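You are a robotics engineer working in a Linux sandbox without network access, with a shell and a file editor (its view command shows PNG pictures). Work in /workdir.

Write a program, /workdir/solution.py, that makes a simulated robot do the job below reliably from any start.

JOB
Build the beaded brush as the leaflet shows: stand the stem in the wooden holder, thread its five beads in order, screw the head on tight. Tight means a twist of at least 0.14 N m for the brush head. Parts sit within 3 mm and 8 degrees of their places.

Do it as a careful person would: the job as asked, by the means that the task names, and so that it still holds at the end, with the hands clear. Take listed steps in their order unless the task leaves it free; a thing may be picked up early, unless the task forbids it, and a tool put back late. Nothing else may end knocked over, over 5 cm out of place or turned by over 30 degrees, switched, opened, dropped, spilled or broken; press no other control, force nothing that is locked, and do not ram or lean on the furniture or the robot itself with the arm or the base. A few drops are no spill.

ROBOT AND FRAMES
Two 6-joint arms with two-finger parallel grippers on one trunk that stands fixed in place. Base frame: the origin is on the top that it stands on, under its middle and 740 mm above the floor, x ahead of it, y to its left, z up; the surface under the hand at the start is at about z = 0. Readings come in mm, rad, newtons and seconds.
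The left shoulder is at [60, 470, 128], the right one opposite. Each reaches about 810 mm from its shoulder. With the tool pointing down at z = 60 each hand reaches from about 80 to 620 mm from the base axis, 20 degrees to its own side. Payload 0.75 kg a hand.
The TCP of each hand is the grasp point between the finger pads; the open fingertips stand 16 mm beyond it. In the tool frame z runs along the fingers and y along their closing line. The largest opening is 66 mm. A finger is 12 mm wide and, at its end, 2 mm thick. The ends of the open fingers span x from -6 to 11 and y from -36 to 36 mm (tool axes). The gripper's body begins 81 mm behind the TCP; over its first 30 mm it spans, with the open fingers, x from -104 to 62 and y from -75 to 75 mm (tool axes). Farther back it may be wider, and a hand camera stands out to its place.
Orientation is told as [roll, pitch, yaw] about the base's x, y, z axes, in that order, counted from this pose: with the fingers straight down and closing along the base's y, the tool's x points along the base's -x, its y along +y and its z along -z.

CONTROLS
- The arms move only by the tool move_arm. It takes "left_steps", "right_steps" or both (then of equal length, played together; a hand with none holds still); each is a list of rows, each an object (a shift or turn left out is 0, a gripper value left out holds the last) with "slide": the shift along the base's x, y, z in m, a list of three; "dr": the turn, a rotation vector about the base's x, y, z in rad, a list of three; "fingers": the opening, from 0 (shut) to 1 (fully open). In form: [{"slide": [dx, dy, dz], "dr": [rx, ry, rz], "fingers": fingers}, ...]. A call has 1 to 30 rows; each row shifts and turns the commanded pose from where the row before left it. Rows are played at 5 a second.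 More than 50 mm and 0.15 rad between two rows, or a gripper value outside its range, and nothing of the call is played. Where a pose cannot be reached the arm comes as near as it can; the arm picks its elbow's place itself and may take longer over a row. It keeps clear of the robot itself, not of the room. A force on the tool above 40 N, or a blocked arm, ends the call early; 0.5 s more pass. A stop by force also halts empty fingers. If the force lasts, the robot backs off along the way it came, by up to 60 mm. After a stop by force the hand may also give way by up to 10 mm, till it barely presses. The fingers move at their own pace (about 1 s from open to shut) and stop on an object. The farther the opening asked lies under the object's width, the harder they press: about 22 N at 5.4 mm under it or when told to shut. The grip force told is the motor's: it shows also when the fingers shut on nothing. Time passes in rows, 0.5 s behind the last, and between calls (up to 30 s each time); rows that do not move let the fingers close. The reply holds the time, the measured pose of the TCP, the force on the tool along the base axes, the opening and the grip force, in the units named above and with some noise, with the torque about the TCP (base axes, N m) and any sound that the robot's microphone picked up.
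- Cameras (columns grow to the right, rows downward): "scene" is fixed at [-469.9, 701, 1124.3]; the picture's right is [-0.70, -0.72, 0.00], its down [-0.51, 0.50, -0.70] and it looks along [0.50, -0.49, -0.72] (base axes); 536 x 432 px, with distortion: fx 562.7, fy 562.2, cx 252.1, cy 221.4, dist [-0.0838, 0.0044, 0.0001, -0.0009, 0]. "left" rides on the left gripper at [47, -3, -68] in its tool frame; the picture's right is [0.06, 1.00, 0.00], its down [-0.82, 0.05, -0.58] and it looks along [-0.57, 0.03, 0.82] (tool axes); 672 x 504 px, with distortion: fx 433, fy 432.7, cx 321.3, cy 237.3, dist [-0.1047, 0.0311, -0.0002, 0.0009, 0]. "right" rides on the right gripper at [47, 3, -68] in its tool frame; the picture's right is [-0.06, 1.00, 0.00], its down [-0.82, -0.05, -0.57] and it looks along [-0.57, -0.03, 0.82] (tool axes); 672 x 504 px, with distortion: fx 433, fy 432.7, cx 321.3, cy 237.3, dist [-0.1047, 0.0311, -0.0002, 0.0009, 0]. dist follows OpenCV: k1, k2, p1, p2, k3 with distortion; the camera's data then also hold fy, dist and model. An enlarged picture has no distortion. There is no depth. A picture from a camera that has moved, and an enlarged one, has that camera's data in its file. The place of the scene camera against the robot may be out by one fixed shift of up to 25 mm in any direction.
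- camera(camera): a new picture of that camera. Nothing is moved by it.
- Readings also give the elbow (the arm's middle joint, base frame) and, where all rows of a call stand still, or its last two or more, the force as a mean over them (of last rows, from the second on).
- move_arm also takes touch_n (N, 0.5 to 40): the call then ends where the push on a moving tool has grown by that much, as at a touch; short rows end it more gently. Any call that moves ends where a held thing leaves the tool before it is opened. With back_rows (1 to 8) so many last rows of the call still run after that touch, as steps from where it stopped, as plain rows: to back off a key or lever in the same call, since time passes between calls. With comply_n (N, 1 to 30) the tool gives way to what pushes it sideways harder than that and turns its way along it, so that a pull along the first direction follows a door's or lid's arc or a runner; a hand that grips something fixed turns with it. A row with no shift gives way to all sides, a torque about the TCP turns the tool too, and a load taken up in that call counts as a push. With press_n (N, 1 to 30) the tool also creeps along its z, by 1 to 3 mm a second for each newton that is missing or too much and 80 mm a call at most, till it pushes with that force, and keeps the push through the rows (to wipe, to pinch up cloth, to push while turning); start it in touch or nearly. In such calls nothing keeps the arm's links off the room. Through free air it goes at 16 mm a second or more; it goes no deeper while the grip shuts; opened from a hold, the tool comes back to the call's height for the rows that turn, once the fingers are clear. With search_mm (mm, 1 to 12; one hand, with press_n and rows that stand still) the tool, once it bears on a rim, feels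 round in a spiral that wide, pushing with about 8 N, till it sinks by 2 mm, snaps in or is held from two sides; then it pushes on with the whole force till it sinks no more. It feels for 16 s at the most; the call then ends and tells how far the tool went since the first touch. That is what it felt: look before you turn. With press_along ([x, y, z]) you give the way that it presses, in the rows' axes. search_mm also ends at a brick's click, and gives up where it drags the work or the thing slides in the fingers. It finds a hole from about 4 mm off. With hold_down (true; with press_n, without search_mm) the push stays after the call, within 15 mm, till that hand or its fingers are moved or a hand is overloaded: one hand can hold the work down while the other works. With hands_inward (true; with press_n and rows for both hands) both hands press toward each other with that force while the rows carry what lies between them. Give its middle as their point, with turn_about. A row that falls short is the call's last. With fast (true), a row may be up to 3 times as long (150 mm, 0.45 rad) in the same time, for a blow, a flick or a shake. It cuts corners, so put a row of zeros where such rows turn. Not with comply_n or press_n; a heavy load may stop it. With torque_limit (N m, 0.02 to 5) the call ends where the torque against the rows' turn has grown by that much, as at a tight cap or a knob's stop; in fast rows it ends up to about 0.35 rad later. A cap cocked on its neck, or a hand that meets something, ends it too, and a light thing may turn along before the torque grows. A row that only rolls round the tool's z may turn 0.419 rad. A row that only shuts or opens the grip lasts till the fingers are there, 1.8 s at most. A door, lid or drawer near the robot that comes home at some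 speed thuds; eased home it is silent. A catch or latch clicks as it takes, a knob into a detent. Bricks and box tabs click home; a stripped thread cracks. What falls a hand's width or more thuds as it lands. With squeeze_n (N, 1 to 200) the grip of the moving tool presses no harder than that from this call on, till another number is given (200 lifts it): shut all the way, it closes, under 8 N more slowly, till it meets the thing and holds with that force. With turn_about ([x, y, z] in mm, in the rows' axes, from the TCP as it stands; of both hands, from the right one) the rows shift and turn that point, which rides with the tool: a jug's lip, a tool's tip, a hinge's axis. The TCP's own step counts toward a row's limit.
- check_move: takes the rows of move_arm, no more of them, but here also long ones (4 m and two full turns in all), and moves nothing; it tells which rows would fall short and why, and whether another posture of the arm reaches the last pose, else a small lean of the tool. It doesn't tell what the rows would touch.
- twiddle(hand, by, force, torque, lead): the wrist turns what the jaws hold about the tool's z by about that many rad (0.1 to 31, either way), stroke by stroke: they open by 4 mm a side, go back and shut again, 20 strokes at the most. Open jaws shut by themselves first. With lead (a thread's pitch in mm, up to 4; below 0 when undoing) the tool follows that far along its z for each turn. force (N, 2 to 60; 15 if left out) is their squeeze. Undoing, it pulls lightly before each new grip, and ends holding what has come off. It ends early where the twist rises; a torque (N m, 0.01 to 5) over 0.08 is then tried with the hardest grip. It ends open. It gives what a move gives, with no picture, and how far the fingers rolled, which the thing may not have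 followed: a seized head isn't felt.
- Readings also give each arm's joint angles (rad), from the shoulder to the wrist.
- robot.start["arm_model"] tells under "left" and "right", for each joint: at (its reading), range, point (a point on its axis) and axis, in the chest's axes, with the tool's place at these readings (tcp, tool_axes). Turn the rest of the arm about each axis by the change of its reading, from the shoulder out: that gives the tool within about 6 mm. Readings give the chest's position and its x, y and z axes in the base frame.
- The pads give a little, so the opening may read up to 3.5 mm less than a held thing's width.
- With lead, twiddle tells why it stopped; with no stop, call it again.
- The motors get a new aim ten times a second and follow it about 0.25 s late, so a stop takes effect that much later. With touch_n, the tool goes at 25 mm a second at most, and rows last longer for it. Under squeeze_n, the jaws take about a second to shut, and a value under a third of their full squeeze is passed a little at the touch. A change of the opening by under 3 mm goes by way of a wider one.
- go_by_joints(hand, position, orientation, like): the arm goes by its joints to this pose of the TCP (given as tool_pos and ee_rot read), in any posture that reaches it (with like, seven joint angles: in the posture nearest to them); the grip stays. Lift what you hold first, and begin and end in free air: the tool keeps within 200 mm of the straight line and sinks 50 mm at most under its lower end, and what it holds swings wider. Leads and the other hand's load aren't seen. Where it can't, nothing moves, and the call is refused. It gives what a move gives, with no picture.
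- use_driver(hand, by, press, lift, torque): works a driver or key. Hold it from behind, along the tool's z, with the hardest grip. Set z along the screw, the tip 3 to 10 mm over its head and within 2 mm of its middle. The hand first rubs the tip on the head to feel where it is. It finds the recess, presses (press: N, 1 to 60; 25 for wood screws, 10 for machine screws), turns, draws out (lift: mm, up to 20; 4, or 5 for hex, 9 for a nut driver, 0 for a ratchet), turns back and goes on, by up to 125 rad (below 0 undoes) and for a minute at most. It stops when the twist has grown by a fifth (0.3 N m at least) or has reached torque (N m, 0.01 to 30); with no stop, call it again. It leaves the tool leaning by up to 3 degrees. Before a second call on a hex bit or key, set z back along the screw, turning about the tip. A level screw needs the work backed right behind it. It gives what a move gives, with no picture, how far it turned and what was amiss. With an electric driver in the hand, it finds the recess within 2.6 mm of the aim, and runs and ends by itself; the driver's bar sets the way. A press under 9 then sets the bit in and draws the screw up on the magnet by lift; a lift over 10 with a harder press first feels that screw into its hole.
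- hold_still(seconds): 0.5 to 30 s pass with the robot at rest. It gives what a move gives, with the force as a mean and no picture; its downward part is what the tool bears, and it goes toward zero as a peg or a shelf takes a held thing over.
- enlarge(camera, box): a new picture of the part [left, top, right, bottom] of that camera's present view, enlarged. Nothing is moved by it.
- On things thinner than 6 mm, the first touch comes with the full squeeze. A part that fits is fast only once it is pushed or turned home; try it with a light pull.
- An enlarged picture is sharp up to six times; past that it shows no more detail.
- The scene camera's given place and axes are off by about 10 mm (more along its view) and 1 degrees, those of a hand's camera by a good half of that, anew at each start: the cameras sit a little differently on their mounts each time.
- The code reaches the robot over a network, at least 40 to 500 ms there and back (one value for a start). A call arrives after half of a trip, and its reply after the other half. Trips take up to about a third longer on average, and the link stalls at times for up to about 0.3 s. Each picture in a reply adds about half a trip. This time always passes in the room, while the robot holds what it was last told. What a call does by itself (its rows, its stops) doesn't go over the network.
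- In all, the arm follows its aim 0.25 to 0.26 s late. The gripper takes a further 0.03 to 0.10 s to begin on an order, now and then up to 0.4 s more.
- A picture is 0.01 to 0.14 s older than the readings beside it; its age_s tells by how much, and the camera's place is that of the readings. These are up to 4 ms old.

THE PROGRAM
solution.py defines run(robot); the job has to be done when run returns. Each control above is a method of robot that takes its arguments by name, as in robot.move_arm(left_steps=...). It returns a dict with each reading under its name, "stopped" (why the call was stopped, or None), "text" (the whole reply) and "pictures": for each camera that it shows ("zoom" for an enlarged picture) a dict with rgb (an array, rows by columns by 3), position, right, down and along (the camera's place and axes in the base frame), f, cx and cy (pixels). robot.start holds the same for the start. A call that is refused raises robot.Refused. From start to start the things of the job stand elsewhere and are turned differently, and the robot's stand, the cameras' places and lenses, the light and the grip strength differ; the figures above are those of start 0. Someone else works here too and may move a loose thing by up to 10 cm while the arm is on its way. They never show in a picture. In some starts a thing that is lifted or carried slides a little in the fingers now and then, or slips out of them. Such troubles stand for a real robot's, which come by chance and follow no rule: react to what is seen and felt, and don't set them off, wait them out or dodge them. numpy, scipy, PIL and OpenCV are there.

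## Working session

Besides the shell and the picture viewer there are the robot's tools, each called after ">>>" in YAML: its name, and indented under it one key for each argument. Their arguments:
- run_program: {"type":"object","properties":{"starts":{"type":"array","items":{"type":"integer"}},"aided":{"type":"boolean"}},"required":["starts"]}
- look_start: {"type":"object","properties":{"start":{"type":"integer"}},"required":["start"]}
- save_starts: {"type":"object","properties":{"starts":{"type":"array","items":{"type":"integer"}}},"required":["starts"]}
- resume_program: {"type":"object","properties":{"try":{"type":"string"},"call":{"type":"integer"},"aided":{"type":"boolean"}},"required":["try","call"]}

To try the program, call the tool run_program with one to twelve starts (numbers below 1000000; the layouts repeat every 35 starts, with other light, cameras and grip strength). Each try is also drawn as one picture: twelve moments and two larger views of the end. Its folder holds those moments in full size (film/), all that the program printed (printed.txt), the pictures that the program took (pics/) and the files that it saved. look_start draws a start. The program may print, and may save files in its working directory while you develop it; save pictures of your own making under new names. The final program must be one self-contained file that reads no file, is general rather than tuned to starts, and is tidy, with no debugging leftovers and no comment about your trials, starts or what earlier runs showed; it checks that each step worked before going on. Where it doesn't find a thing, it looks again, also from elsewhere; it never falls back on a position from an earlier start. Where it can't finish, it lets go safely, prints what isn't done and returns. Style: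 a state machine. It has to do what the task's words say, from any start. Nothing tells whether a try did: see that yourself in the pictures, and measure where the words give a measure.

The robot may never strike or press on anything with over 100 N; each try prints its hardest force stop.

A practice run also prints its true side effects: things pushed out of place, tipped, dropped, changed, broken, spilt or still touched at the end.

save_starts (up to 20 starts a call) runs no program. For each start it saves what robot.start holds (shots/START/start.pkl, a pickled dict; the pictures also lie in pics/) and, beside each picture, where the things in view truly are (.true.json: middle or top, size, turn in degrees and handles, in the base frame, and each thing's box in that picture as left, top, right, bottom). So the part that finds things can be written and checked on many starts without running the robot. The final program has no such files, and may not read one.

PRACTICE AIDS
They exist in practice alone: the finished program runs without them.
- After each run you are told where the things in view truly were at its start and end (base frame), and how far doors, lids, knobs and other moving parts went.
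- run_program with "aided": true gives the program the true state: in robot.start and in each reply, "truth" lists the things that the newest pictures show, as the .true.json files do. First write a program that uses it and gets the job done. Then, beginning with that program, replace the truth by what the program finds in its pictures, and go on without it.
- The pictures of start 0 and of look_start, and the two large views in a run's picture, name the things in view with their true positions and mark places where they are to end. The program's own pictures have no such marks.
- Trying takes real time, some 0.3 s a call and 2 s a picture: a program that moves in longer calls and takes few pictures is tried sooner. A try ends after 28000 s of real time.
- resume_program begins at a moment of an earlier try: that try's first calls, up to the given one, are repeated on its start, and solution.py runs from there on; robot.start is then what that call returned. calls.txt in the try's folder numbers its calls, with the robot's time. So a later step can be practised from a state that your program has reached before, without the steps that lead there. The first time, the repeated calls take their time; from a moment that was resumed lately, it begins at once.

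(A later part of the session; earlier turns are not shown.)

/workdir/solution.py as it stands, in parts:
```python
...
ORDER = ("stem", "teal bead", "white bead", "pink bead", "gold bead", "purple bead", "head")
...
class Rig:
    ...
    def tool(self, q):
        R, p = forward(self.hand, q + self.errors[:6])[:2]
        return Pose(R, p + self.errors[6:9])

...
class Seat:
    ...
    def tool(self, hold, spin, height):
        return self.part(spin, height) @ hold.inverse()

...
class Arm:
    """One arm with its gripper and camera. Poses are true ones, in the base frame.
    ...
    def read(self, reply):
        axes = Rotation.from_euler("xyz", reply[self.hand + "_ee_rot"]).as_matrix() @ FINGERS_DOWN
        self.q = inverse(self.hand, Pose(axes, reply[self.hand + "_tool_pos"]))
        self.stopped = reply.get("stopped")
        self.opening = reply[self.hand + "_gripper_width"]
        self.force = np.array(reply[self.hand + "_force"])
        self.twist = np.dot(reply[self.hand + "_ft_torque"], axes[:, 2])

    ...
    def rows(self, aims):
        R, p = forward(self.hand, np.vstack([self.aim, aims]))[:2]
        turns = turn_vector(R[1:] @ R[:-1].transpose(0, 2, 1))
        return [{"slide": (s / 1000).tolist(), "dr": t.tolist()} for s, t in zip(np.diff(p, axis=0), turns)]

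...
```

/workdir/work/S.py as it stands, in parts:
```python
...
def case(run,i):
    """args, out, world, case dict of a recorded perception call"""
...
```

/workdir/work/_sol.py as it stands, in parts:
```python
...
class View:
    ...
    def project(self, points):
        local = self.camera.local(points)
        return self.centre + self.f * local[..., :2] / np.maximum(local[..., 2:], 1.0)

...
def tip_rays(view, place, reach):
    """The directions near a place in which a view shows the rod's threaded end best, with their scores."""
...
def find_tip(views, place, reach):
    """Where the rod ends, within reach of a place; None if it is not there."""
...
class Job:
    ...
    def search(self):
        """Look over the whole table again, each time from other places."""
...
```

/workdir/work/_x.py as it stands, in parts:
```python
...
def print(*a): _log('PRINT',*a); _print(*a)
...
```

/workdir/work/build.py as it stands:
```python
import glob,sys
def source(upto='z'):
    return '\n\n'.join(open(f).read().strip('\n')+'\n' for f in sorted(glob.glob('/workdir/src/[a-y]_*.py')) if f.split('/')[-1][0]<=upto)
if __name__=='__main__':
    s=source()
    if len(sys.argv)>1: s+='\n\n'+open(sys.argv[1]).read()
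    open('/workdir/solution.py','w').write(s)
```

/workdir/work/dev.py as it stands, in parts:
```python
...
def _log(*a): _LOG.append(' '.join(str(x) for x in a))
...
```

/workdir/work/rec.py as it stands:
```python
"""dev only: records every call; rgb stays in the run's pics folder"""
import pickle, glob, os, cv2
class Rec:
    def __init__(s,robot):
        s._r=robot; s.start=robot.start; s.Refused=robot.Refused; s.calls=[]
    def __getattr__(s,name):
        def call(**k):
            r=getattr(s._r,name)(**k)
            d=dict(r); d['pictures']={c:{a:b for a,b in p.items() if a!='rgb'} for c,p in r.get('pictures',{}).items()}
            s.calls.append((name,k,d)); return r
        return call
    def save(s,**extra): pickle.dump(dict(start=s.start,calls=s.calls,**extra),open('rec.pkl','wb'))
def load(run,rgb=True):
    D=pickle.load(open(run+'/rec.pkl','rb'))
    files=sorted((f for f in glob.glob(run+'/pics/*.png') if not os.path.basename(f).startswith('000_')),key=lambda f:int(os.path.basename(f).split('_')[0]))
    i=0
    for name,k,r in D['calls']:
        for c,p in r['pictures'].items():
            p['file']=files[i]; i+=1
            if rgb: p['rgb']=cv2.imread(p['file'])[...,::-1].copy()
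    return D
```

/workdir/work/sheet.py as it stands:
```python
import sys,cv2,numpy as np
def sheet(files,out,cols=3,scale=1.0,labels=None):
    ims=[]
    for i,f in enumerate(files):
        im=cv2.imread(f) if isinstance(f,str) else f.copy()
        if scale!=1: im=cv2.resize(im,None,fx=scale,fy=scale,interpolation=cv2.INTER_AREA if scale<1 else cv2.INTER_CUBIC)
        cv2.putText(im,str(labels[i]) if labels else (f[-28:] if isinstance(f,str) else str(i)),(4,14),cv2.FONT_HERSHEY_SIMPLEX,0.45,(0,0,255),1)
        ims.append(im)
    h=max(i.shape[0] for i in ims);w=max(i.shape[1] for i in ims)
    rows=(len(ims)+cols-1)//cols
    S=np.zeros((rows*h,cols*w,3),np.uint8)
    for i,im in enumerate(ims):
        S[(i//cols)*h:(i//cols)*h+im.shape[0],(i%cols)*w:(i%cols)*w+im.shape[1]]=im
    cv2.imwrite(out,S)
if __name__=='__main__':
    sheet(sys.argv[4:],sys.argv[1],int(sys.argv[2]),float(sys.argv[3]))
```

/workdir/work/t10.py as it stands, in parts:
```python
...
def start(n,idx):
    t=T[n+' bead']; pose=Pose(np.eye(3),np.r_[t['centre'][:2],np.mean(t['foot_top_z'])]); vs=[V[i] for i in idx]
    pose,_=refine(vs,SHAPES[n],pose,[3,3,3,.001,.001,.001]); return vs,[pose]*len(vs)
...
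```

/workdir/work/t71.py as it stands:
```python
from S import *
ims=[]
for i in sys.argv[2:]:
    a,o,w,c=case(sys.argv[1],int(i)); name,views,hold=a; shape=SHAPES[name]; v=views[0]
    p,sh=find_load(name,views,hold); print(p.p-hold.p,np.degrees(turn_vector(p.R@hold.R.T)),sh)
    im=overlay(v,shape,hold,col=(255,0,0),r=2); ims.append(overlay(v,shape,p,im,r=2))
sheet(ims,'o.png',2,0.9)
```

```bash
cd /workdir/work && export OMP_NUM_THREADS=1 OPENBLAS_NUM_THREADS=1 && cat S.py | head -70; cat t60.py
cat > t73.py <<'E'
from S import *
ims=[]
for i in sys.argv[2:]:
    a,o,w,c=case(sys.argv[1],int(i)); views,place,reach=a
    tip=find_tip(views,place,reach); print(i,'reach',reach,None if tip is None else tip-place)
    for v in views:
        im=np.ascontiguousarray(v.rgb[...,::-1]).copy()
        cv2.circle(im,tuple(np.int32(v.project(place))),5,(255,0,0),2)
        for r,s in tip_rays(v,place,reach):
            uv=np.int32(v.project(v.camera.p+100*r)); cv2.circle(im,tuple(uv),3,(0,255,255),-1); cv2.putText(im,'%.2f'%s,tuple(uv+[8,0]),0,0.6,(0,255,255),2)
        if tip is not None: cv2.circle(im,tuple(np.int32(v.project(tip))),7,(0,0,255),2)
        ims.append(im)
sheet(ims,'o.png',2,0.75)
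E
python3 t73.py 034_start133 63 69 74
```

```text
import sys; sys.path.insert(0,'/workdir/work')
import build
open('/workdir/work/_sol.py','w').write(build.source())
from _sol import *
import pickle,glob,os,time
from rec import load
from sheet import sheet
np.set_printoptions(suppress=True,linewidth=200,precision=2)
def truth(r): return {t['name']+('' if 'board' not in t['name'] else str(int(t['size'][0]))):t for t in r['truth']}
def alltruth(D):
    T=truth(D['start'])
    for n,k,r in D['calls']:
        if 'truth' in r:
            for a,b in truth(r).items(): T.setdefault(a,b)
    return T
def survey_views(D,n=8):
    rigs={h:Rig(h,D['start']) for h in HANDS}; views=[]
    for h in HANDS:
        V=[View(rigs[h],r['pictures'][h],D['start'][h+'_gripper_width']) for nm,k,r in D['calls'] if h in r['pictures']][:n]
        rigs[h].balance(V); views+=V
    return rigs,views
def bgr(v,gain=140): return np.ascontiguousarray(np.clip(v.rgb*v.rig.gains*[.87,1,1.13]*gain,0,255).astype(np.uint8)[...,::-1])
def cal15(rig):
    rig.errors=np.r_[np.radians([-0.3,-0.05,0.18,0.95,-0.54,-0.24]),-0.8,-1.6,0.7,np.radians([-0.59,-0.36,0.2])]
    rig.fingertips=Pose(rig.mount().R,rig.told_mount.p+[5.7,10.7,1.1]).local(FINGERTIPS)
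def closeups():
    L=pickle.load(open('/workdir/runs/008_start15/log.pkl','rb')); rig=Rig('right',L['start']); cal15(rig)
    V=[View(rig,e['pic'],66.) for e in [e for e in L['log'] if 'pic' in e][:28]]; rig.balance(V[::2])
    return rig,V,truth(L['start'])
def dots(im,v,P,col=(0,0,255),r=1):
    for u in v.project(np.atleast_2d(P)):
        if abs(u).max()<2000: cv2.circle(im,(int(round(u[0]*16)),int(round(u[1]*16))),int(r*16),col,-1,cv2.LINE_AA,4)
    return im
def overlay(v,shape,pose,im=None,col=(0,0,255),r=1,**k):
    return dots(bgr(v) if im is None else im,v,shown_edges(v,shape,pose,**k)[0],col,r)
def crop(im,v,p,mm,size=300):
    u=v.project(np.array(p,float)); k=size/(mm*v.scale(np.array(p,float))); M=np.array([[k,0,size/2-k*u[0]],[0,k,size/2-k*u[1]]]); return cv2.warpAffine(im,M,(size,size),flags=cv2.INTER_CUBIC)
SURVEYS={int(r.split('start')[1]):r for r in glob.glob('/workdir/runs/01[178]_*')}
TN={'head':'brush head','stem':'brush stem'}
def fulltruth(n,D):
    T=alltruth(D)
    for f in glob.glob('/workdir/shots/%d/pics/*.true.json'%n):
        import json
        j=json.load(open(f)); j=j if isinstance(j,list) else j.get('things',[])
        for a,b in truth({'truth':j}).items(): T.setdefault(a,b)
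    return T
def calibrated(n):
    D=load(SURVEYS[n]); rigs,views=survey_views(D); T=alltruth(D); f='/workdir/work/cache/cal%d.pkl'%n
    if not os.path.exists(f):
        for h in HANDS: find_fingertips([v for v in views if v.rig is rigs[h]])
        for v in views: v.place()
        P=adjust(list(rigs.values()),first_marks(views))
        off=np.median([P[k]-T[k]['centre'] for k in P if k in T],0)*[1,1,0]
        pickle.dump(({h:(r.errors,r.fingertips) for h,r in rigs.items()},off,P),open(f,'wb'))
    c,off,P=pickle.load(open(f,'rb'))
    for h in HANDS: rigs[h].errors,rigs[h].fingertips=c[h]
    for v in views: v.place()
    return rigs,views,T,off,P
def R_(r): return glob.glob('/workdir/runs/%s'%r)[0] if '/' not in r else r
_D={}
def case(run,i):
    """args, out, world, case dict of a recorded perception call"""
    run=R_(run)
    if run not in _D: _D.clear(); _D[run]=load(run,False)
    D=_D[run]; c=D['cases'][i]; rigs={}
    for h in HANDS:
        rigs[h]=Rig(h,D['start']); rigs[h].errors,rigs[h].fingertips,rigs[h].gains=c['rigs'][h]
    def un(x):
        if isinstance(x,list): return [un(y) for y in x]
        if isinstance(x,tuple) and x and isinstance(x[0],str) and x[0][0]=='#':
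# per-view observations of known things -> camera-frame measurements; saved for model studies
from S import *
import S, multiprocessing as mp
def one(run):
    f='cache/obs_%s.pkl'%run.split('/')[-1]
    if os.path.exists(f): return
    try: cases(run,'x')
    except Exception: return
    D=S._D[run]; obs=[]
    if not D['cases']: return
    TT=[truth(r) for n,k,r in D['calls'][-150:] if r['pictures'] and 'truth' in r]
    st=np.round(np.mean([t['brush stem']['centre'] for t in TT if 'brush stem' in t],0)[:2],-1)
    for i,c in enumerate(D['cases']):
        if c['out'] is None or c['f'] not in('recognise','sharpen','find_tip'): continue
        a,out,W,_=case(run,i)
        if c['f']=='find_tip':
            for v in a[0]:
                rays=tip_rays(v,out,1.5)
                if rays: obs.append(dict(i=i,kind='tip',name='tip',hand=v.rig.hand,q=v.q,xy=(lambda d:d[:2]/d[2])(rays[0][0]@v.camera.R),P=np.r_[st,134.],est=out,call=v.truth and c['call']))
        else:
            name,views=(a[1],a[2]) if c['f']=='recognise' else (a[0],a[1])
            for v in views:
                T=v.truth.get(TN.get(name,name))
                if name=='holder': P=np.r_[st,12.]
                elif T is None or name=='stem' or name=='head': continue
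                else: P=np.array(T['centre'],float)
                vv=made_to_agree([v],SHAPES[name],out,W.blockers([name]))
                p,s=refine(vv,SHAPES[name],out,[2,2,2,.01,.01,.01],blockers=W.blockers([name]))
                d=vv[0].camera.local(p.p)
                if s>.4: obs.append(dict(i=i,kind=c['f'],name=name,hand=v.rig.hand,q=v.q,xy=d[:2]/d[2],depth=d[2],P=P,est=out.p))
    rigs={h:D['cases'][-1]['rigs'][h] for h in HANDS}
    mounts={h:Rig(h,D['start']).told_mount for h in HANDS}
    pickle.dump((obs,rigs,{h:(m.R,m.p) for h,m in mounts.items()}),open(f,'wb'))
if __name__=='__main__':
    with mp.Pool(2) as p: p.map(one,sorted(glob.glob('/workdir/runs/02[3-9]_*')),chunksize=1)
63 reach 10 [-1.52  4.52  3.35]
69 reach 10 [-0.38 -6.23 -5.79]
74 reach 5 [2.18 2.88 3.12]
```

View /workdir/work/o.png

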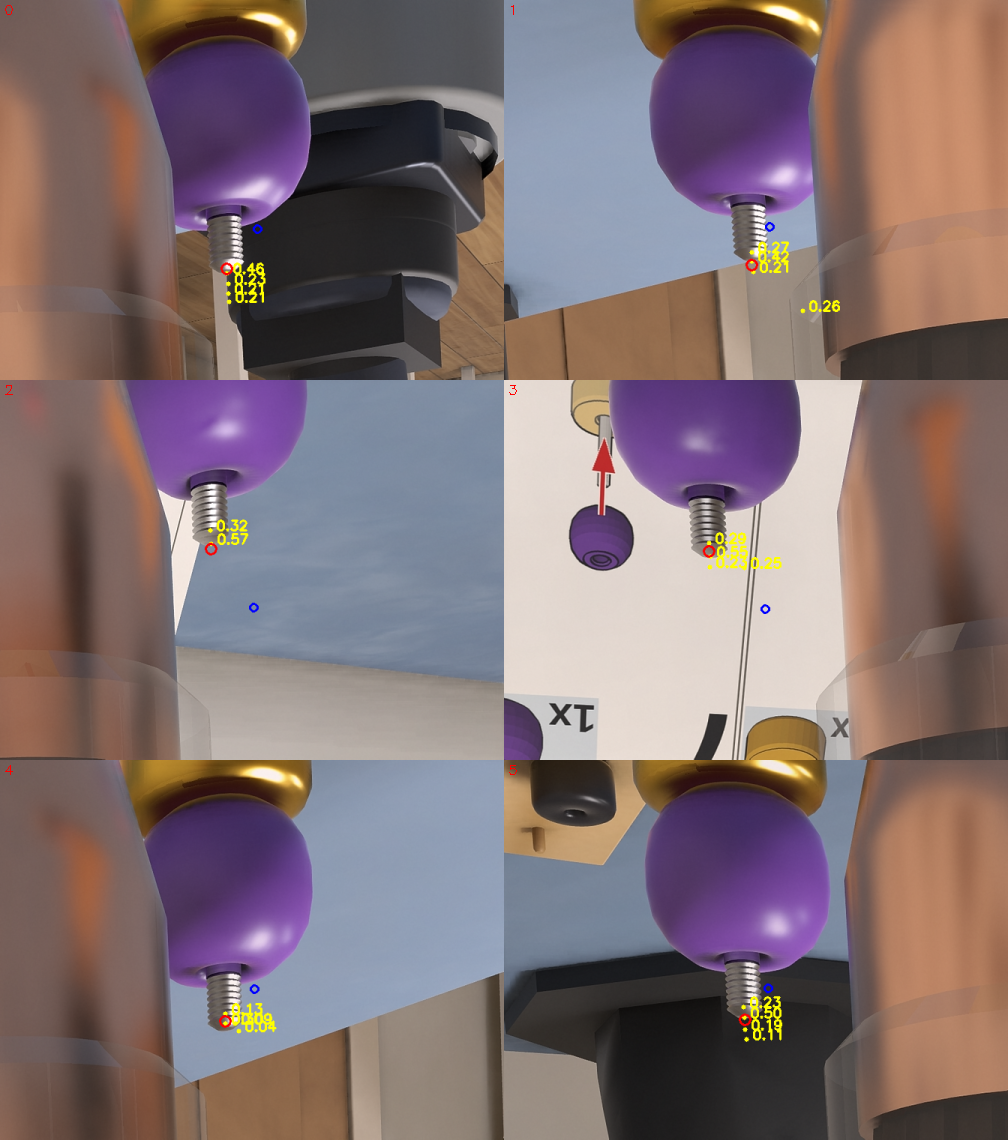

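```bash
cd /workdir/work && cat dev.py > dev_drop.py && cat >> dev_drop.py <<'E'
# ---- fault injection (practice only): the fingers open unknown to the program ----
_PLAN={}
_send2=Arm.send
def _s2(self,rows,**o):
    j=_JOB[0]
    if j and not _PLAN:
        g=np.random.default_rng(int(abs(sum(j.robot.start['right_tool_pos'])+sum(j.robot.start['left_tool_pos'])+sum(j.robot.start['right_force']))*100))
        for n in ORDER: _PLAN[n]=int(g.choice([1,1,2,2,3])) if g.random()<(0.7 if n in('stem','head') else 0.4) else None
        _PLAN['count']=0; _log('DROPS',_PLAN)
    if j and j.carrying and 'slide' in rows[0]:
        if _PLAN.get(j.part)==_PLAN['count']:
            _PLAN[j.part]=None; _PLAN['count']=0
            _log('PRINT INJECT drop',j.part,'at',self.tool.p)
            for f in (min(1,(self.opening+8)/66),0.): self.robot.move_arm(**{self.hand+'_steps':[{'fingers':f},{}]})
        _PLAN['count']+=1
    elif j and not j.carrying: _PLAN['count']=0
    return _send2(self,rows,**o)
Arm.send=_s2
E
cd .. && python3 work/build.py work/dev_drop.py && python3 -c "import ast;ast.parse(open('solution.py').read())"
```

```text
(no output)
```

>>> run_program:
  starts: [141,142,143,145,147]
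  aided: true

```text
start 141: the program ran to its end; ended at 1362 s after 973 calls; force stops 0; side effects: none; picture: runs/035_start141/film.png
truly, at the start (base frame, mm): brush stem middle [160.0, -186.0, 68.0], turned -115.0 degrees; teal bead middle [112.0, 137.0, 9.0], turned -55.0 degrees; white bead middle [305.0, -39.0, 7.0], turned 90.0 degrees; pink bead middle [108.0, 214.0, 10.0], turned -54.0 degrees; gold bead middle [378.0, 0.0, 6.0], turned -108.0 degrees; purple bead middle [352.0, 82.0, 9.0], turned -20.0 degrees; brush head middle [138.0, -28.0, 35.0], turned 43.0 degrees; parts board middle [220.0, 210.0, 9.0], turned -90.0 degrees; orange bead middle [245.0, 260.0, 19.0], turned -90.0 degrees; leaflet middle [519.0, -71.0, 133.0], turned -90.0 degrees; parts board middle [147.0, -213.0, 12.0], turned -115.0 degrees; black bead middle [195.0, 235.0, 17.0], turned -90.0 degrees
truly, at the end (base frame, mm): brush stem middle [230.0, 0.0, 72.0], turned -93.0 degrees; teal bead middle [229.0, 0.0, 55.0], turned -36.0 degrees; white bead middle [229.0, 0.0, 70.0], turned 49.0 degrees; pink bead middle [230.0, 1.0, 87.0], turned -35.0 degrees; gold bead middle [230.0, 0.0, 103.0], turned -95.0 degrees; purple bead middle [230.0, 0.0, 118.0], turned 0.0 degrees; brush head middle [230.0, 0.0, 161.0], turned -24.0 degrees; orange bead middle [245.0, 260.0, 19.0], turned -90.0 degrees; black bead middle [195.0, 235.0, 17.0], turned -90.0 degrees; parts board middle [220.0, 210.0, 9.0], turned -90.0 degrees; parts board middle [147.0, -214.0, 12.0], turned -116.0 degrees
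stem: it left the fingers
stem: looking again
white bead: looking again
white bead: it left the fingers
white bead: looking again
pink bead: it left the fingers
pink bead: looking again
gold bead: it left the fingers
gold bead: looking again
The brush is built.

start 142: the program ran to its end; ended at 1130 s after 764 calls; force stops 0; side effects: none; picture: runs/035_start142/film.png
truly, at the start (base frame, mm): brush stem middle [110.0, -169.0, 68.0], turned -115.0 degrees; teal bead middle [275.0, -112.0, 9.0], turned -3.0 degrees; white bead middle [97.0, 177.0, 7.0], turned 74.0 degrees; pink bead middle [212.0, 306.0, 10.0], turned 79.0 degrees; gold bead middle [66.0, 232.0, 6.0], turned -107.0 degrees; purple bead middle [84.0, 60.0, 9.0], turned 23.0 degrees; brush head middle [306.0, -38.0, 35.0], turned -90.0 degrees; leaflet middle [478.0, -104.0, 133.0], turned -86.0 degrees; orange bead middle [245.0, 210.0, 19.0], turned -90.0 degrees; black bead middle [195.0, 185.0, 17.0], turned -90.0 degrees; parts board middle [220.0, 160.0, 9.0], turned -90.0 degrees; parts board middle [97.0, -196.0, 12.0], turned -115.0 degrees
truly, at the end (base frame, mm): brush stem middle [230.0, -50.0, 72.0], turned -93.0 degrees; teal bead middle [230.0, -50.0, 55.0], turned 2.0 degrees; white bead middle [230.0, -50.0, 70.0], turned 29.0 degrees; pink bead middle [231.0, -50.0, 87.0], turned 130.0 degrees; gold bead middle [230.0, -50.0, 103.0], turned -79.0 degrees; purple bead middle [231.0, -50.0, 118.0], turned -71.0 degrees; brush head middle [230.0, -50.0, 161.0], turned -80.0 degrees; orange bead middle [245.0, 210.0, 19.0], turned -90.0 degrees; black bead middle [195.0, 185.0, 17.0], turned -90.0 degrees; parts board middle [97.0, -195.0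, 12.0], turned -115.0 degrees; parts board middle [220.0, 160.0, 9.0], turned -90.0 degrees
pink bead: it left the fingers
pink bead: looking again
purple bead: it left the fingers
purple bead: looking again
The brush is built.

start 143: the program ran to its end; ended at 1032 s after 725 calls; force stops 0; side effects: none; picture: runs/035_start143/film.png
truly, at the start (base frame, mm): brush stem middle [263.0, -244.0, 68.0], turned -93.0 degrees; teal bead middle [129.0, -157.0, 9.0], turned -94.0 degrees; white bead middle [124.0, 32.0, 7.0], turned 104.0 degrees; pink bead middle [351.0, 144.0, 10.0], turned 106.0 degrees; gold bead middle [149.0, 144.0, 6.0], turned -180.0 degrees; purple bead middle [91.0, -135.0, 9.0], turned 1.0 degrees; brush head middle [339.0, -37.0, 35.0], turned -104.0 degrees; orange bead middle [295.0, 160.0, 19.0], turned -90.0 degrees; parts board middle [270.0, 110.0, 9.0], turned -90.0 degrees; black bead middle [245.0, 135.0, 17.0], turned -90.0 degrees; parts board middle [262.0, -274.0, 12.0], turned -93.0 degrees; leaflet middle [508.0, -92.0, 133.0], turned -85.0 degrees
truly, at the end (base frame, mm): brush stem middle [280.0, -100.0, 72.0], turned -150.0 degrees; teal bead middle [281.0, -101.0, 55.0], turned -152.0 degrees; white bead middle [281.0, -100.0, 70.0], turned 43.0 degrees; pink bead middle [280.0, -101.0, 87.0], turned 29.0 degrees; gold bead middle [281.0, -100.0, 103.0], turned 151.0 degrees; purple bead middle [281.0, -100.0, 118.0], turned -79.0 degrees; brush head middle [280.0, -100.0, 161.0], turned 116.0 degrees; parts board middle [260.0, -274.0, 12.0], turned -92.0 degrees; orange bead middle [295.0, 160.0, 19.0], turned -90.0 degrees; black bead middle [245.0, 135.0, 17.0], turned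 -90.0 degrees
stem: it left the fingers
stem: looking again
gold bead: it left the fingers
gold bead: looking again
The brush is built.

start 145: the program ran to its end; ended at 835 s after 641 calls; force stops 0; side effects: none; picture: runs/035_start145/film.png
truly, at the start (base frame, mm): brush stem middle [268.0, -230.0, 68.0], turned -89.0 degrees; teal bead middle [226.0, -134.0, 9.0], turned -90.0 degrees; white bead middle [337.0, 55.0, 7.0], turned 116.0 degrees; pink bead middle [337.0, 114.0, 10.0], turned 62.0 degrees; gold bead middle [317.0, 177.0, 6.0], turned 35.0 degrees; purple bead middle [341.0, -17.0, 9.0], turned 175.0 degrees; brush head middle [167.0, -332.0, 35.0], turned 81.0 degrees; leaflet middle [477.0, -79.0, 133.0], turned -91.0 degrees; parts board middle [268.0, -260.0, 12.0], turned -89.0 degrees; parts board middle [220.0, 160.0, 9.0], turned -90.0 degrees; orange bead middle [245.0, 210.0, 19.0], turned -90.0 degrees; black bead middle [195.0, 185.0, 17.0], turned -90.0 degrees
truly, at the end (base frame, mm): brush stem middle [230.0, -50.0, 72.0], turned 29.0 degrees; teal bead middle [229.0, -50.0, 55.0], turned -128.0 degrees; white bead middle [229.0, -50.0, 70.0], turned 111.0 degrees; pink bead middle [230.0, -50.0, 87.0], turned 56.0 degrees; gold bead middle [230.0, -50.0, 103.0], turned -74.0 degrees; purple bead middle [230.0, -50.0, 118.0], turned 139.0 degrees; brush head middle [230.0, -50.0, 161.0], turned 149.0 degrees; parts board middle [268.0, -263.0, 12.0], turned -88.0 degrees; orange bead middle [245.0, 210.0, 19.0], turned -90.0 degrees; black bead middle [195.0, 185.0, 17.0], turned -90.0 degrees; parts board middle [220.0, 160.0, 9.0], turned -90.0 degrees
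The brush is built.

start 147: the program ran to its end; ended at 1329 s after 882 calls; force stops 0; side effects: none; picture: runs/035_start147/film.png
truly, at the start (base frame, mm): brush stem middle [63.0, -144.0, 68.0], turned -54.0 degrees; teal bead middle [209.0, 328.0, 9.0], turned -40.0 degrees; white bead middle [148.0, 5.0, 7.0], turned 25.0 degrees; pink bead middle [247.0, 28.0, 10.0], turned -45.0 degrees; gold bead middle [424.0, 133.0, 6.0], turned 173.0 degrees; purple bead middle [314.0, -81.0, 9.0], turned -173.0 degrees; brush head middle [333.0, 37.0, 35.0], turned -173.0 degrees; orange bead middle [245.0, 210.0, 19.0], turned -90.0 degrees; parts board middle [220.0, 160.0, 9.0], turned -90.0 degrees; leaflet middle [512.0, -126.0, 133.0], turned -104.0 degrees; black bead middle [195.0, 185.0, 17.0], turned -90.0 degrees; parts board middle [80.0, -168.0, 12.0], turned -54.0 degrees
truly, at the end (base frame, mm): brush stem middle [230.0, -50.0, 72.0], turned -33.0 degrees; teal bead middle [229.0, -50.0, 55.0], turned 76.0 degrees; white bead middle [230.0, -51.0, 70.0], turned -74.0 degrees; pink bead middle [230.0, -51.0, 87.0], turned 16.0 degrees; gold bead middle [230.0, -51.0, 103.0], turned 105.0 degrees; purple bead middle [230.0, -50.0, 118.0], turned 171.0 degrees; brush head middle [230.0, -50.0, 161.0], turned -152.0 degrees; orange bead middle [245.0, 210.0, 19.0], turned -90.0 degrees; black bead middle [195.0, 185.0, 17.0], turned -90.0 degrees; parts board middle [220.0, 160.0, 9.0], turned -90.0 degrees; parts board middle [80.0, -168.0, 12.0], turned -54.0 degrees
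white bead: it left the fingers
white bead: looking again
gold bead: it left the fingers
gold bead: looking again
head: it did not go in
head: it did not go in
The brush is built.
```

```bash
cd /workdir/work && python3 an.py '035*' | cut -c1-200; grep -h DROPS ../runs/035*/log.txt
```

```text
== 035_start141
   stem right c85 | PRINT INJECT drop stem at [251.2 -28.4  76.1]
   stem right c85 | PRINT stem: it left the fingers
   stem right c88 | RECOVER [stem right] call 88 t 11
   stem right c91 | PRINT stem: looking again
   white bead right c273 | recognise #26 white bead NONE
   white bead right c283 | PRINT white bead: looking again
   white bead right c362 | PRINT INJECT drop white bead at [246.5 -86.9  53. ]
   white bead right c362 | PRINT white bead: it left the fingers
   white bead right c367 | RECOVER [white bead right] call 367 t 40
   white bead right c370 | PRINT white bead: looking again
   pink bead left c518 | PRINT INJECT drop pink bead at [108.7 216.1  33.9]
   pink bead left c518 | PRINT pink bead: it left the fingers
   pink bead left c523 | RECOVER [pink bead left] call 523 t 52
   pink bead left c526 | PRINT pink bead: looking again
   gold bead left c668 | PRINT INJECT drop gold bead at [379.6   0.3 141.6]
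   gold bead left c668 | PRINT gold bead: it left the fingers
   gold bead left c674 | RECOVER [gold bead left] call 674 t 67
   gold bead left c677 | PRINT gold bead: looking again
== 035_start142
   pink bead left c296 | PRINT INJECT drop pink bead at [209.2 -36.6 211. ]
   pink bead left c296 | PRINT pink bead: it left the fingers
   pink bead left c302 | RECOVER [pink bead left] call 302 t 28
   pink bead left c305 | PRINT pink bead: looking again
   purple bead left c515 | PRINT INJECT drop purple bead at [92.  61.1 30.8]
   purple bead left c515 | PRINT purple bead: it left the fingers
   purple bead left c520 | RECOVER [purple bead left] call 520 t 43
   purple bead left c523 | PRINT purple bead: looking again
== 035_start143
   stem right c75 | PRINT INJECT drop stem at [ 262.4 -240.8   54.1]
   stem right c75 | PRINT stem: it left the fingers
   stem right c80 | RECOVER [stem right] call 80 t 10
   stem right c83 | PRINT stem: looking again
   pink bead left c365 | find_tip #38 d[ 2.9 -1.  -7.4]
   gold bead right c416 | sharpen #44 gold bead d[-4.2  1.8 -5.1] tilt 0 edges 0.74
   gold bead right c429 | PRINT INJECT drop gold bead at [144.6 144.6  38.1]
   gold bead right c429 | PRINT gold bead: it left the fingers
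   gold bead right c434 | RECOVER [gold bead right] call 434 t 35
   gold bead right c437 | PRINT gold bead: looking again
   gold bead right c502 | sharpen #49 gold bead d[-3.8  2.1 -5.5] tilt 2 edges 0.74
   gold bead right c523 | find_load #54 d[-0.1 -0.   0.2] turn [-0.1  0.8  0. ] share 0.48
   head right c636 | PRINT INJECT drop head at [334.  -31.1  53.5]
   head right c641 | find_load #68 d[ 3.6 -0.   8.3] turn [0.  0.  0.6] share 0.46
== 035_start145
   head right c477 | PRINT INJECT drop head at [ 169.4 -332.4   79.9]
   head right c477 | find_load #61 d[ 4.5 -0.   9.6] turn [ 0.   2.1 -0.2] share 0.20
   head right c487 | find_load #63 d[5.9 0.  3.5] turn [-0.  -2.9  0.1] share 0.22
   head right c487 | find_load #64 d[6.7 0.  5.2] turn [-0.2 15.1  0.2] share 0.25
   head right c501 | SOUND ['heard: thud']
   head right c501 | sharpen #65 head NONE
== 035_start147
   white bead left c211 | PRINT INJECT drop white bead at [151.7   7.8  45.8]
   white bead left c211 | PRINT white bead: it left the fingers
   white bead left c216 | RECOVER [white bead left] call 216 t 19
   white bead left c219 | PRINT white bead: looking again
   white bead left c281 | sharpen #27 white bead NONE
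   gold bead left c461 | PRINT INJECT drop gold bead at [421.9 138.7  26.7]
   gold bead left c461 | PRINT gold bead: it left the fingers
   gold bead left c466 | RECOVER [gold bead left] call 466 t 42
   gold bead left c469 | PRINT gold bead: looking again
   purple bead right c612 | PRINT INJECT drop purple bead at [315.8 -77.1  28. ]
   purple bead right c617 | find_load #63 d[ 4.9 -0.1  9.8] turn [-0.  -1.2 -0.3] share 0.62
   head left c679 | PRINT INJECT drop head at [334.8  41.5  75.5]
   head left c679 | find_load #73 d[ 3.9 -0.1  7.4] turn [0.4 0.5 0.5] share 0.21
   head left c690 | find_load #75 d[ 3.9 -0.   7.2] turn [0.3 0.5 0.7] share 0.22
   head left c690 | find_load #76 d[ 3.8 -0.   7.3] turn [0.2 0.4 0.7] share 0.22
   head left c690 | PRINT head: it did not go in
   head left c697 | find_load #77 d[ 3.9 -0.1  6.7] turn [ 0.1  0.2 -0. ] share 0.22
   head left c697 | find_load #78 d[ 3.4 -0.   7.2] turn [-0.5 -2.9 -0.1] share 0.24
   head left c706 | find_load #80 d[ 3.7 -0.   6.5] turn [-0.4 -0.4 -0. ] share 0.24
   head left c706 | find_load #81 d[ 0.8 -0.1 -1.1] turn [ 0.1 -1.2 -0.5] share 0.21
   head left c706 | PRINT head: it did not go in
   head left c712 | find_load #82 d[ 0.7 -0.1 -1.3] turn [ 0.  -1.3 -0.5] share 0.21
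   head left c712 | find_load #83 d[0.7 0.1 0.2] turn [-0.3  0.2  0.4] share 0.24
   head left c721 | find_load #85 d[ 0.4  0.1 -0.6] turn [-0.4  1.   0.3] share 0.23
   head left c721 | find_load #86 d[ 5.9  0.  -2.2] turn [-0.6  1.7 -0.2] share 0.25
   head left c734 | sharpen #87 head NONE
DROPS {'stem': 3, 'teal bead': None, 'white bead': 2, 'pink bead': 1, 'gold bead': 3, 'purple bead': None, 'head': None, 'count': 0}
DROPS {'stem': None, 'teal bead': None, 'white bead': None, 'pink bead': 3, 'gold bead': None, 'purple bead': 1, 'head': None, 'count': 0}
DROPS {'stem': 1, 'teal bead': None, 'white bead': None, 'pink bead': None, 'gold bead': 2, 'purple bead': None, 'head': 1, 'count': 0}
DROPS {'stem': None, 'teal bead': None, 'white bead': None, 'pink bead': None, 'gold bead': None, 'purple bead': None, 'head': 2, 'count': 0}
DROPS {'stem': None, 'teal bead': None, 'white bead': 2, 'pink bead': None, 'gold bead': 1, 'purple bead': 1, 'head': 2, 'count': 0}
```

```bash
cd /workdir/work && export OMP_NUM_THREADS=1 OPENBLAS_NUM_THREADS=1 && sed -n '/INSPECT \[head/,/STROKE/p' ../runs/035_start145/log.txt | cut -c1-240; sed -n '/INSPECT \[head/,/STROKE/p' ../runs/035_start147/log.txt | cut -c1-240; python3 t71.py 035_start145 61 63 64
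```

```text
INSPECT [head right] call 448 t 36
    recognise #57 head [ 170.3 -332.    32.1] tilt 0 yaw -36 edges 0.48
    truth [167.0, -332.0, 35.0] tilt 0 yaw 81.0 open 65.9 twist -0.01
PLAN [head right] call 458 t 36
    grips #58 282 right slant 0.40 open 45
APPROACH [head right] call 463 t 38
    sharpen #59 head d[ 0.4 -0.2 -3.4] tilt 0 edges 0.52
    truth [167.0, -332.0, 35.0] tilt 0 yaw 81.0 open 45.0 twist 0.00
GRASP [head right] call 474 t 38
CARRY [head right] call 477 t 38
    find_load #60 d[ 0.2  0.  -0.5] turn [-0.1 -0.4  0.1] share 0.47
PRINT INJECT drop head at [ 169.4 -332.4   79.9]
    find_load #61 d[ 4.5 -0.   9.6] turn [ 0.   2.1 -0.2] share 0.20
ALIGN [head right] call 483 t 39
    find_tip #62 d[ 0.4  0.4 -0.2]
INSERT [head right] call 487 t 39
    find_load #63 d[5.9 0.  3.5] turn [-0.  -2.9  0.1] share 0.22
    lower True 15:2.3/7 12:0.3/7 7:1.2/5 5:1.2/6 3:1.5/8 2:0.2/2 0:0.7/6 -3:0.5/6 -4:0.5/6 -6:0.0/7 -10:1.3/-2
    find_load #64 d[6.7 0.  5.2] turn [-0.2 15.1  0.2] share 0.25
    truth [225.0, -60.0, 128.0] tilt 16 yaw -154.0 open 28.4 twist 0.04
RELEASE [head right] call 501 t 39
    SOUND ['heard: thud']
    sharpen #65 head NONE
    truth [99.0, -93.0, 15.0] tilt 90 yaw -82.0 open 45.4 twist -0.05
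INSPECT [head right] call 506 t 39
    recognise #66 head [237.2 -53.7  59.5] tilt 0 yaw -62 edges 0.40
    recognise #67 head [102.7 -93.1  12.3] tilt 90 yaw -173 edges 0.49
    recognise #68 head [104.8 -92.5  12.4] tilt 89 yaw -172 edges 0.50
    truth [99.0, -93.0, 15.0] tilt 90 yaw -82.0 open 65.9 twist -0.05
PLAN [head right] call 537 t 43
    grips #69 64 right slant 1.00 open 45
APPROACH [head right] call 541 t 44
    sharpen #70 head d[ 2.1  0.8 -0.7] tilt 91 edges 0.44
    truth [99.0, -93.0, 15.0] tilt 90 yaw -82.0 open 45.0 twist 0.05
GRASP [head right] call 551 t 44
CARRY [head right] call 554 t 44
    find_load #71 d[-0.7 -0.1 -0.6] turn [ 0.4  0.2 -0.6] share 0.37
    find_load #72 d[0.  0.1 0.1] turn [ 1.  -0.4 -1. ] share 0.48
ALIGN [head right] call 559 t 44
    find_tip #73 d[-1.   0.8  0.2]
INSERT [head right] call 563 t 45
    find_load #74 d[-0. -0. -0.] turn [ 0.4 -0.1  0.2] share 0.48
    lower True 15:0.8/1 12:1.4/4 7:0.1/6 5:0.6/4 4:0.1/4 2:0.5/5 0:0.3/2 -4:0.5/2 -4:0.8/4 -6:0.1/4
    find_load #75 d[-0. -0.  0.] turn [0.3 1.  0.5] share 0.48
    truth [229.0, -50.0, 163.0] tilt 0 yaw -164.0 open 28.4 twist -0.17
RELEASE [head right] call 577 t 45
    sharpen #76 head d[-0.   0.7 -0.1] tilt 0 edges 0.56
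    truth [230.0, -50.0, 163.0] tilt 0 yaw -164.0 open 45.4 twist 0.00
REACH_HEAD [head right] call 582 t 45
    sharpen #77 head d[ 0.5 -1.1  1.1] tilt 1 edges 0.51
    truth [230.0, -50.0, 163.0] tilt 0 yaw -164.0 open 65.9 twist 0.02
STROKE [head right] call 591 t 45
INSPECT [head right] call 649 t 55
    recognise #69 head [332.9  40.2  31.4] tilt 0 yaw 175 edges 0.50
    truth [333.0, 37.0, 35.0] tilt 0 yaw -173.0 open 65.6 twist -0.03
PLAN [head left] call 661 t 55
    grips #70 633 left slant 0.40 open 45
APPROACH [head left] call 665 t 60
    sharpen #71 head d[ 0.   0.3 -3.8] tilt 1 edges 0.52
    truth [333.0, 37.0, 35.0] tilt 0 yaw -173.0 open 44.7 twist -0.03
GRASP [head left] call 676 t 60
CARRY [head left] call 679 t 60
    find_load #72 d[-0.  0. -0.] turn [ 0.1 -0.2  0.3] share 0.51
PRINT INJECT drop head at [334.8  41.5  75.5]
    find_load #73 d[ 3.9 -0.1  7.4] turn [0.4 0.5 0.5] share 0.21
ALIGN [head left] call 686 t 60
    find_tip #74 d[-1.1  0.3  0.5]
INSERT [head left] call 690 t 60
    find_load #75 d[ 3.9 -0.   7.2] turn [0.3 0.5 0.7] share 0.22
    lower False 23:0.6/-2 23:1.6/10 23:0.9/12
    find_load #76 d[ 3.8 -0.   7.3] turn [0.2 0.4 0.7] share 0.22
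PRINT head: it did not go in
    truth [230.0, -49.0, 161.0] tilt 1 yaw 161.0 open 28.4 twist -0.00
CARRY [head left] call 697 t 61
    find_load #77 d[ 3.9 -0.1  6.7] turn [ 0.1  0.2 -0. ] share 0.22
    find_load #78 d[ 3.4 -0.   7.2] turn [-0.5 -2.9 -0.1] share 0.24
ALIGN [head left] call 702 t 61
    find_tip #79 d[-0.4 -0.8 -0.3]
INSERT [head left] call 706 t 61
    find_load #80 d[ 3.7 -0.   6.5] turn [-0.4 -0.4 -0. ] share 0.24
    lower False 23:2.6/-2 23:3.5/18
    find_load #81 d[ 0.8 -0.1 -1.1] turn [ 0.1 -1.2 -0.5] share 0.21
PRINT head: it did not go in
    truth [234.0, -51.0, 162.0] tilt 2 yaw -168.0 open 28.4 twist 0.20
CARRY [head left] call 712 t 62
    find_load #82 d[ 0.7 -0.1 -1.3] turn [ 0.  -1.3 -0.5] share 0.21
    find_load #83 d[0.7 0.1 0.2] turn [-0.3  0.2  0.4] share 0.24
ALIGN [head left] call 717 t 62
    find_tip #84 d[ 1.  -0.5 -0.7]
INSERT [head left] call 721 t 62
    find_load #85 d[ 0.4  0.1 -0.6] turn [-0.4  1.   0.3] share 0.23
    lower True 15:4.2/6 10:3.1/11 7:2.4/5 2:0.6/6 1:1.3/5 -0:1.1/7 -1:1.0/8 -2:1.0/4 -3:0.9/6 -9:0.4/6
    find_load #86 d[ 5.9  0.  -2.2] turn [-0.6  1.7 -0.2] share 0.25
    truth [232.0, -45.0, 129.0] tilt 4 yaw 132.0 open 28.4 twist 0.03
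RELEASE [head left] call 734 t 62
    sharpen #87 head NONE
    truth [209.0, 100.0, 25.0] tilt 90 yaw -160.0 open 45.3 twist 0.00
INSPECT [head left] call 739 t 63
    recognise #88 head [207.5 102.6  23.7] tilt 91 yaw -70 edges 0.49
    recognise #89 head [208.7 102.9  21.6] tilt 90 yaw -70 edges 0.45
    truth [209.0, 100.0, 25.0] tilt 90 yaw -160.0 open 66.0 twist -0.00
PLAN [head left] call 763 t 65
    grips #90 54 left slant -1.10 open 45
APPROACH [head left] call 767 t 66
    sharpen #91 head d[ 0.5  0.4 -2.9] tilt 90 edges 0.49
    truth [209.0, 100.0, 25.0] tilt 90 yaw -160.0 open 45.1 twist 0.05
GRASP [head left] call 779 t 66
CARRY [head left] call 782 t 66
    find_load #92 d[ 0.3  0.  -0.6] turn [ 0.2 -0.  -0.6] share 0.47
    find_load #93 d[-0.1  0.1 -0. ] turn [ 0.2 -0.  -0.3] share 0.52
ALIGN [head left] call 786 t 67
    find_tip #94 d[-0.  -1.   2.4]
INSERT [head left] call 790 t 67
    find_load #95 d[ 0. -0. -0.] turn [ 0.   0.1 -0.1] share 0.50
    lower False 17:0.3/1 14:0.8/3 8:0.5/4 6:0.5/3 5:0.4/4 1:0.6/4 -1:0.7/2 -1:0.7/2 -1:1.2/6 -5:0.7/2 -5:1.3/7 -5:1.9/0 -5:0.3/6 -5:0.6/9 -5:0.6/7 -6:0.2/6 -6:0.2/7 -6:0.2/9 -6:0.3/6 -6:0.3/6 -6:0.2/8 -6:0.2/10 -6:0.3/11
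    find_load #96 d[-0.   0.   0.1] turn [-0.5  0.4  0. ] share 0.48
    truth [232.0, -49.0, 163.0] tilt 1 yaw -105.0 open 28.4 twist -0.00
RELEASE [head left] call 817 t 67
    sharpen #97 head d[-1.8 -1.7  0.8] tilt 0 edges 0.59
    truth [230.0, -50.0, 163.0] tilt 0 yaw -105.0 open 45.3 twist -0.02
REACH_HEAD [head left] call 822 t 67
    sharpen #98 head d[ 0.4 -0.   0.5] tilt 0 edges 0.56
    truth [230.0, -50.0, 163.0] tilt 0 yaw -105.0 open 66.0 twist -0.02
STROKE [head right] call 833 t 67
[ 4.49 -0.05  9.61] [ 0.04  2.12 -0.19] 0.196946023187118
[5.92 0.01 3.49] [-0.   -2.87  0.08] 0.22268785832624063
[6.71 0.01 5.23] [-0.18 15.09  0.2 ] 0.25042167778069835
```

```bash
cd /workdir/work && export OMP_NUM_THREADS=1 OPENBLAS_NUM_THREADS=1 && cat > t74.py <<'E'
import glob,re,collections,numpy as np
S=collections.defaultdict(list)
for f in sorted(glob.glob('/workdir/runs/02[3-9]_*/log.txt')+glob.glob('/workdir/runs/03[0-5]_*/log.txt')):
    part=None
    for l in open(f):
        m=re.match(r'([A-Z_]+) \[(.*) (left|right)\]',l)
        if m: st,part=m.group(1),m.group(2)
        m=re.search(r'find_load #(\d+).*share ([\d.]+)',l)
        if m:
            s=float(m.group(2)); S[part].append(s)
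            if s<0.37: print(f.split('/')[3],st,part,l.strip())
for k,v in S.items(): print(k,len(v),np.percentile(v,[0,1,5,50,95]).round(2))
E
python3 t74.py; sed -n '/^def best_by_edges/,/^def colour_match/p' ../src/e_fit.py; cat t71.py
```

```text
023_start23 GRASP head find_load #55 d[ 0.6  0.  -1.1] turn [ 0.4 -0.4 -0.5] share 0.34
024_start30 GRASP head find_load #54 d[ 0.7 -0.1 -0.6] turn [-0.3  0.1  0.1] share 0.35
025_start33 GRASP head find_load #57 d[3.8 0.1 2.3] turn [ 0.2 15.9 -0. ] share 0.36
025_start33 GRASP head find_load #61 d[ 0.2 -0.  -1.2] turn [ 0.  -1.1 -0.3] share 0.34
026_start47 INSERT stem find_load #19 d[-0.7  0.  -1.1] turn [ 0.2 -7.6  0.3] share 0.32
028_start50 ALIGN stem find_load #16 d[-0.4 -0.2 -0.3] turn [-1.6 -2.4 -1.4] share 0.18
030_start55 INSERT stem find_load #9 d[0.1 0.  0. ] turn [-0.1  0.5 -0.3] share 0.36
030_start55 CARRY head find_load #59 d[ 0.2 -0.1 -0.1] turn [ 0.1 -0.1  0.1] share 0.36
033_start67 CARRY head find_load #62 d[ 6.9  0.3 -5.2] turn [ 1.  -6.2 -0.2] share 0.28
035_start145 CARRY head find_load #61 d[ 4.5 -0.   9.6] turn [ 0.   2.1 -0.2] share 0.20
035_start145 INSERT head find_load #63 d[5.9 0.  3.5] turn [-0.  -2.9  0.1] share 0.22
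035_start145 INSERT head find_load #64 d[6.7 0.  5.2] turn [-0.2 15.1  0.2] share 0.25
035_start147 CARRY head find_load #73 d[ 3.9 -0.1  7.4] turn [0.4 0.5 0.5] share 0.21
035_start147 INSERT head find_load #75 d[ 3.9 -0.   7.2] turn [0.3 0.5 0.7] share 0.22
035_start147 INSERT head find_load #76 d[ 3.8 -0.   7.3] turn [0.2 0.4 0.7] share 0.22
035_start147 CARRY head find_load #77 d[ 3.9 -0.1  6.7] turn [ 0.1  0.2 -0. ] share 0.22
035_start147 CARRY head find_load #78 d[ 3.4 -0.   7.2] turn [-0.5 -2.9 -0.1] share 0.24
035_start147 INSERT head find_load #80 d[ 3.7 -0.   6.5] turn [-0.4 -0.4 -0. ] share 0.24
035_start147 INSERT head find_load #81 d[ 0.8 -0.1 -1.1] turn [ 0.1 -1.2 -0.5] share 0.21
035_start147 CARRY head find_load #82 d[ 0.7 -0.1 -1.3] turn [ 0.  -1.3 -0.5] share 0.21
035_start147 CARRY head find_load #83 d[0.7 0.1 0.2] turn [-0.3  0.2  0.4] share 0.24
035_start147 INSERT head find_load #85 d[ 0.4  0.1 -0.6] turn [-0.4  1.   0.3] share 0.23
035_start147 INSERT head find_load #86 d[ 5.9  0.  -2.2] turn [-0.6  1.7 -0.2] share 0.25
gold bead 187 [0.42 0.47 0.51 0.58 0.69]
stem 248 [0.18 0.36 0.4  0.48 0.56]
teal bead 227 [0.46 0.5  0.52 0.59 0.65]
white bead 194 [0.53 0.54 0.58 0.64 0.71]
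pink bead 193 [0.57 0.58 0.6  0.64 0.7 ]
purple bead 180 [0.52 0.54 0.57 0.63 0.68]
head 231 [0.2  0.21 0.24 0.45 0.5 ]
def best_by_edges(views, shape, pose, shifts, width=0.4, **limits):
    """The pose with the one of these shifts at which its edges show best; and their score, up to 1."""
    total, count = np.zeros(len(shifts)), 12
    for view in views:
        points, tangents = shown_edges(view, shape, pose, count=48, **limits)
        if len(points):
            reach = max(1.3, width * view.scale(pose.p))
            total += view.contrast(points + shifts[:, None], tangents, reach).sum(1)
            count += len(points)
    return pose.moved(shifts[total.argmax()] * (total.max() > 0)), total.max() / count


def best_of(fits, count=1):
    """The best of some pairs (pose, score)."""
    return sorted(fits, key=lambda fit: -fit[1])[:count]


def cube(reach, step):
    return grid(*[(reach, step)] * 3)


def refine(views, shape, pose, spread, reaches=(1.2, 0.8, 0.5, 0.35), **limits):
    """Move a pose till the shape's edges lie on those in the views.

    spread says how far it may be expected to go: three shifts and three turns in the base frame.
    Returns the pose and the share of its edges that were found.
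    """
    first, weights, share = pose, 1 / np.square(np.maximum(spread, 1e-6)), 0.0
    for reach in reaches:
        rows, gaps, clear, noise = [], [], [], []
        for view in views:
            points, tangents = shown_edges(view, shape, pose, **limits)
            if len(points) < 5:
                continue
            uv, normals = view.across(points, tangents)
            scale = view.scale(points)
            offsets, clearness = view.find_edges(uv, normals, max(2.0, reach * scale.mean()))
            depthwise = -(normals * (uv - view.centre)).sum(1) / view.f
            across = np.column_stack([normals, depthwise]) @ view.camera.R.T
            rows.append(np.hstack([across, np.cross(points - pose.p, across)]))
            gaps.append(offsets / scale)
            clear.append(clearness)
            noise.append(np.hypot(0.6 / scale, 0.25 * reach))
        if not rows:
            return pose, 0.0
        rows, gaps, clear, noise = (np.concatenate(x) for x in (rows, gaps, clear, noise))
        gone, step = np.r_[pose.p - first.p, turn_vector(pose.R @ first.R.T)], np.zeros(6)
        for tolerance in (4.0, 2.5, 1.5, 1.5):
            trust = clear / (1 + ((gaps - rows @ step) / (tolerance * noise)) ** 2) ** 2
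            weighted = rows.T * (0.2 * trust / noise ** 2)
            step = np.linalg.solve(weighted @ rows + np.diag(weights), weighted @ gaps - weights * gone)
        pose, share = Pose(turn(step[3:]) @ pose.R, pose.p + step[:3]), trust.mean()
    return pose, share


def made_to_agree(views, shape, pose, blockers):
    """Copies of views, each with its camera shifted a little so that it shows the shape at this pose."""
    copies = []
    for view in views:
        shifts = grid((2, 0.25), (2, 0.25)) @ turn_onto(UP, unit(pose.p - view.camera.p))[:, :2].T
        own = best_by_edges([view], shape, pose, shifts, blockers=blockers)[0]
        copies.append(copy.copy(view))
        copies[-1].camera = view.camera.moved(pose.p - own.p)
    return copies


def bore_shades(views, shape, pose):
    """How much darker a bead's bore is than the face round it, in the views that look into it but not through."""
    shades = []
    for view in views:
        eye = pose.local(view.camera.p)
        mouth = np.sign(eye[2]) * (shape.high - 0.4)
        if shape.bore and 0.28 < abs(unit(eye - mouth * UP)[2]) < 0.93:
            bore, face = sample(view.colours, view.project(pose.place(rings([(1.3, mouth), (4.2, mouth)], 12))))[..., 2]
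            shades.append(np.clip(np.median(face) - bore.mean(), -0.5, 1.5))
    return shades


def blobs(view, colour):
    """Middles and areas of the patches of a colour, and how much paper lies round each."""
    mask = cv2.morphologyEx(np.uint8(view.likeness(colour) > 0.5), cv2.MORPH_CLOSE, np.ones((3, 3)))
    mask = cv2.morphologyEx(mask, cv2.MORPH_OPEN, np.ones((3, 3)))
    found = []
    for contour in cv2.findContours(mask, cv2.RETR_CCOMP, cv2.CHAIN_APPROX_SIMPLE)[0]:
        hull = cv2.convexHull(contour)
        moments = cv2.moments(hull)
        if moments["m00"] > 25 and cv2.contourArea(contour, oriented=True) < 0:
            middle = np.array([moments["m10"], moments["m01"]]) / moments["m00"]
            around = middle + 1.8 * np.sqrt(moments["m00"] / np.pi) * rings([(1, 0)], 24)[0, :, :2]
            found.append((middle, moments["m00"], sample(view.likeness("pale"), around).mean()))
    return found


def sightings(view, colour, height, area, sizes=(0.25, 2.0)):
    """Pixels and places of the patches that could be a thing of about this area (mm2) at this height."""
    found = []
    for middle, pixels, paper in blobs(view, colour):
        place = view.on_level(middle, height)
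        slant = view.rays(middle) @ view.camera.axis
        size = pixels * slant / view.scale(place) ** 2 / area
        if sizes[0] < size < sizes[1] and paper < 0.65 and on_table(place):
            found.append((middle, place))
    return found


def on_table(place):
    return -130 < place[0] < 680 and abs(place[1]) < 560


def colour_match(views, shape, axes, places, blockers=(), doubt=0.3):
from S import *
ims=[]
for i in sys.argv[2:]:
    a,o,w,c=case(sys.argv[1],int(i)); name,views,hold=a; shape=SHAPES[name]; v=views[0]
    p,sh=find_load(name,views,hold); print(p.p-hold.p,np.degrees(turn_vector(p.R@hold.R.T)),sh)
    im=overlay(v,shape,hold,col=(255,0,0),r=2); ims.append(overlay(v,shape,p,im,r=2))
sheet(ims,'o.png',2,0.9)
```

```bash
cd /workdir/work && export OMP_NUM_THREADS=1 OPENBLAS_NUM_THREADS=1 && cp o.png o1.png && python3 t71.py 028_start50 16 && cp o.png o2.png && python3 t71.py 033_start67 62 && cp o.png o3.png && python3 - <<'E'
import cv2,numpy as np
a,b,c=[cv2.imread('o%d.png'%i) for i in (1,2,3)]
h,w=b.shape[0],b.shape[1]//2
cv2.imwrite('o.png',np.vstack([a,np.hstack([b[:,:w],c[:,:w]])[:,:a.shape[1]]]))
E
```

```text
[ 6.28 -0.04 -1.28] [-0.4   1.05 -0.92] 0.17396874525511843
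[ 3.68 -0.15  9.93] [ 0.97 -0.51  0.09] 0.33019177301221936
```

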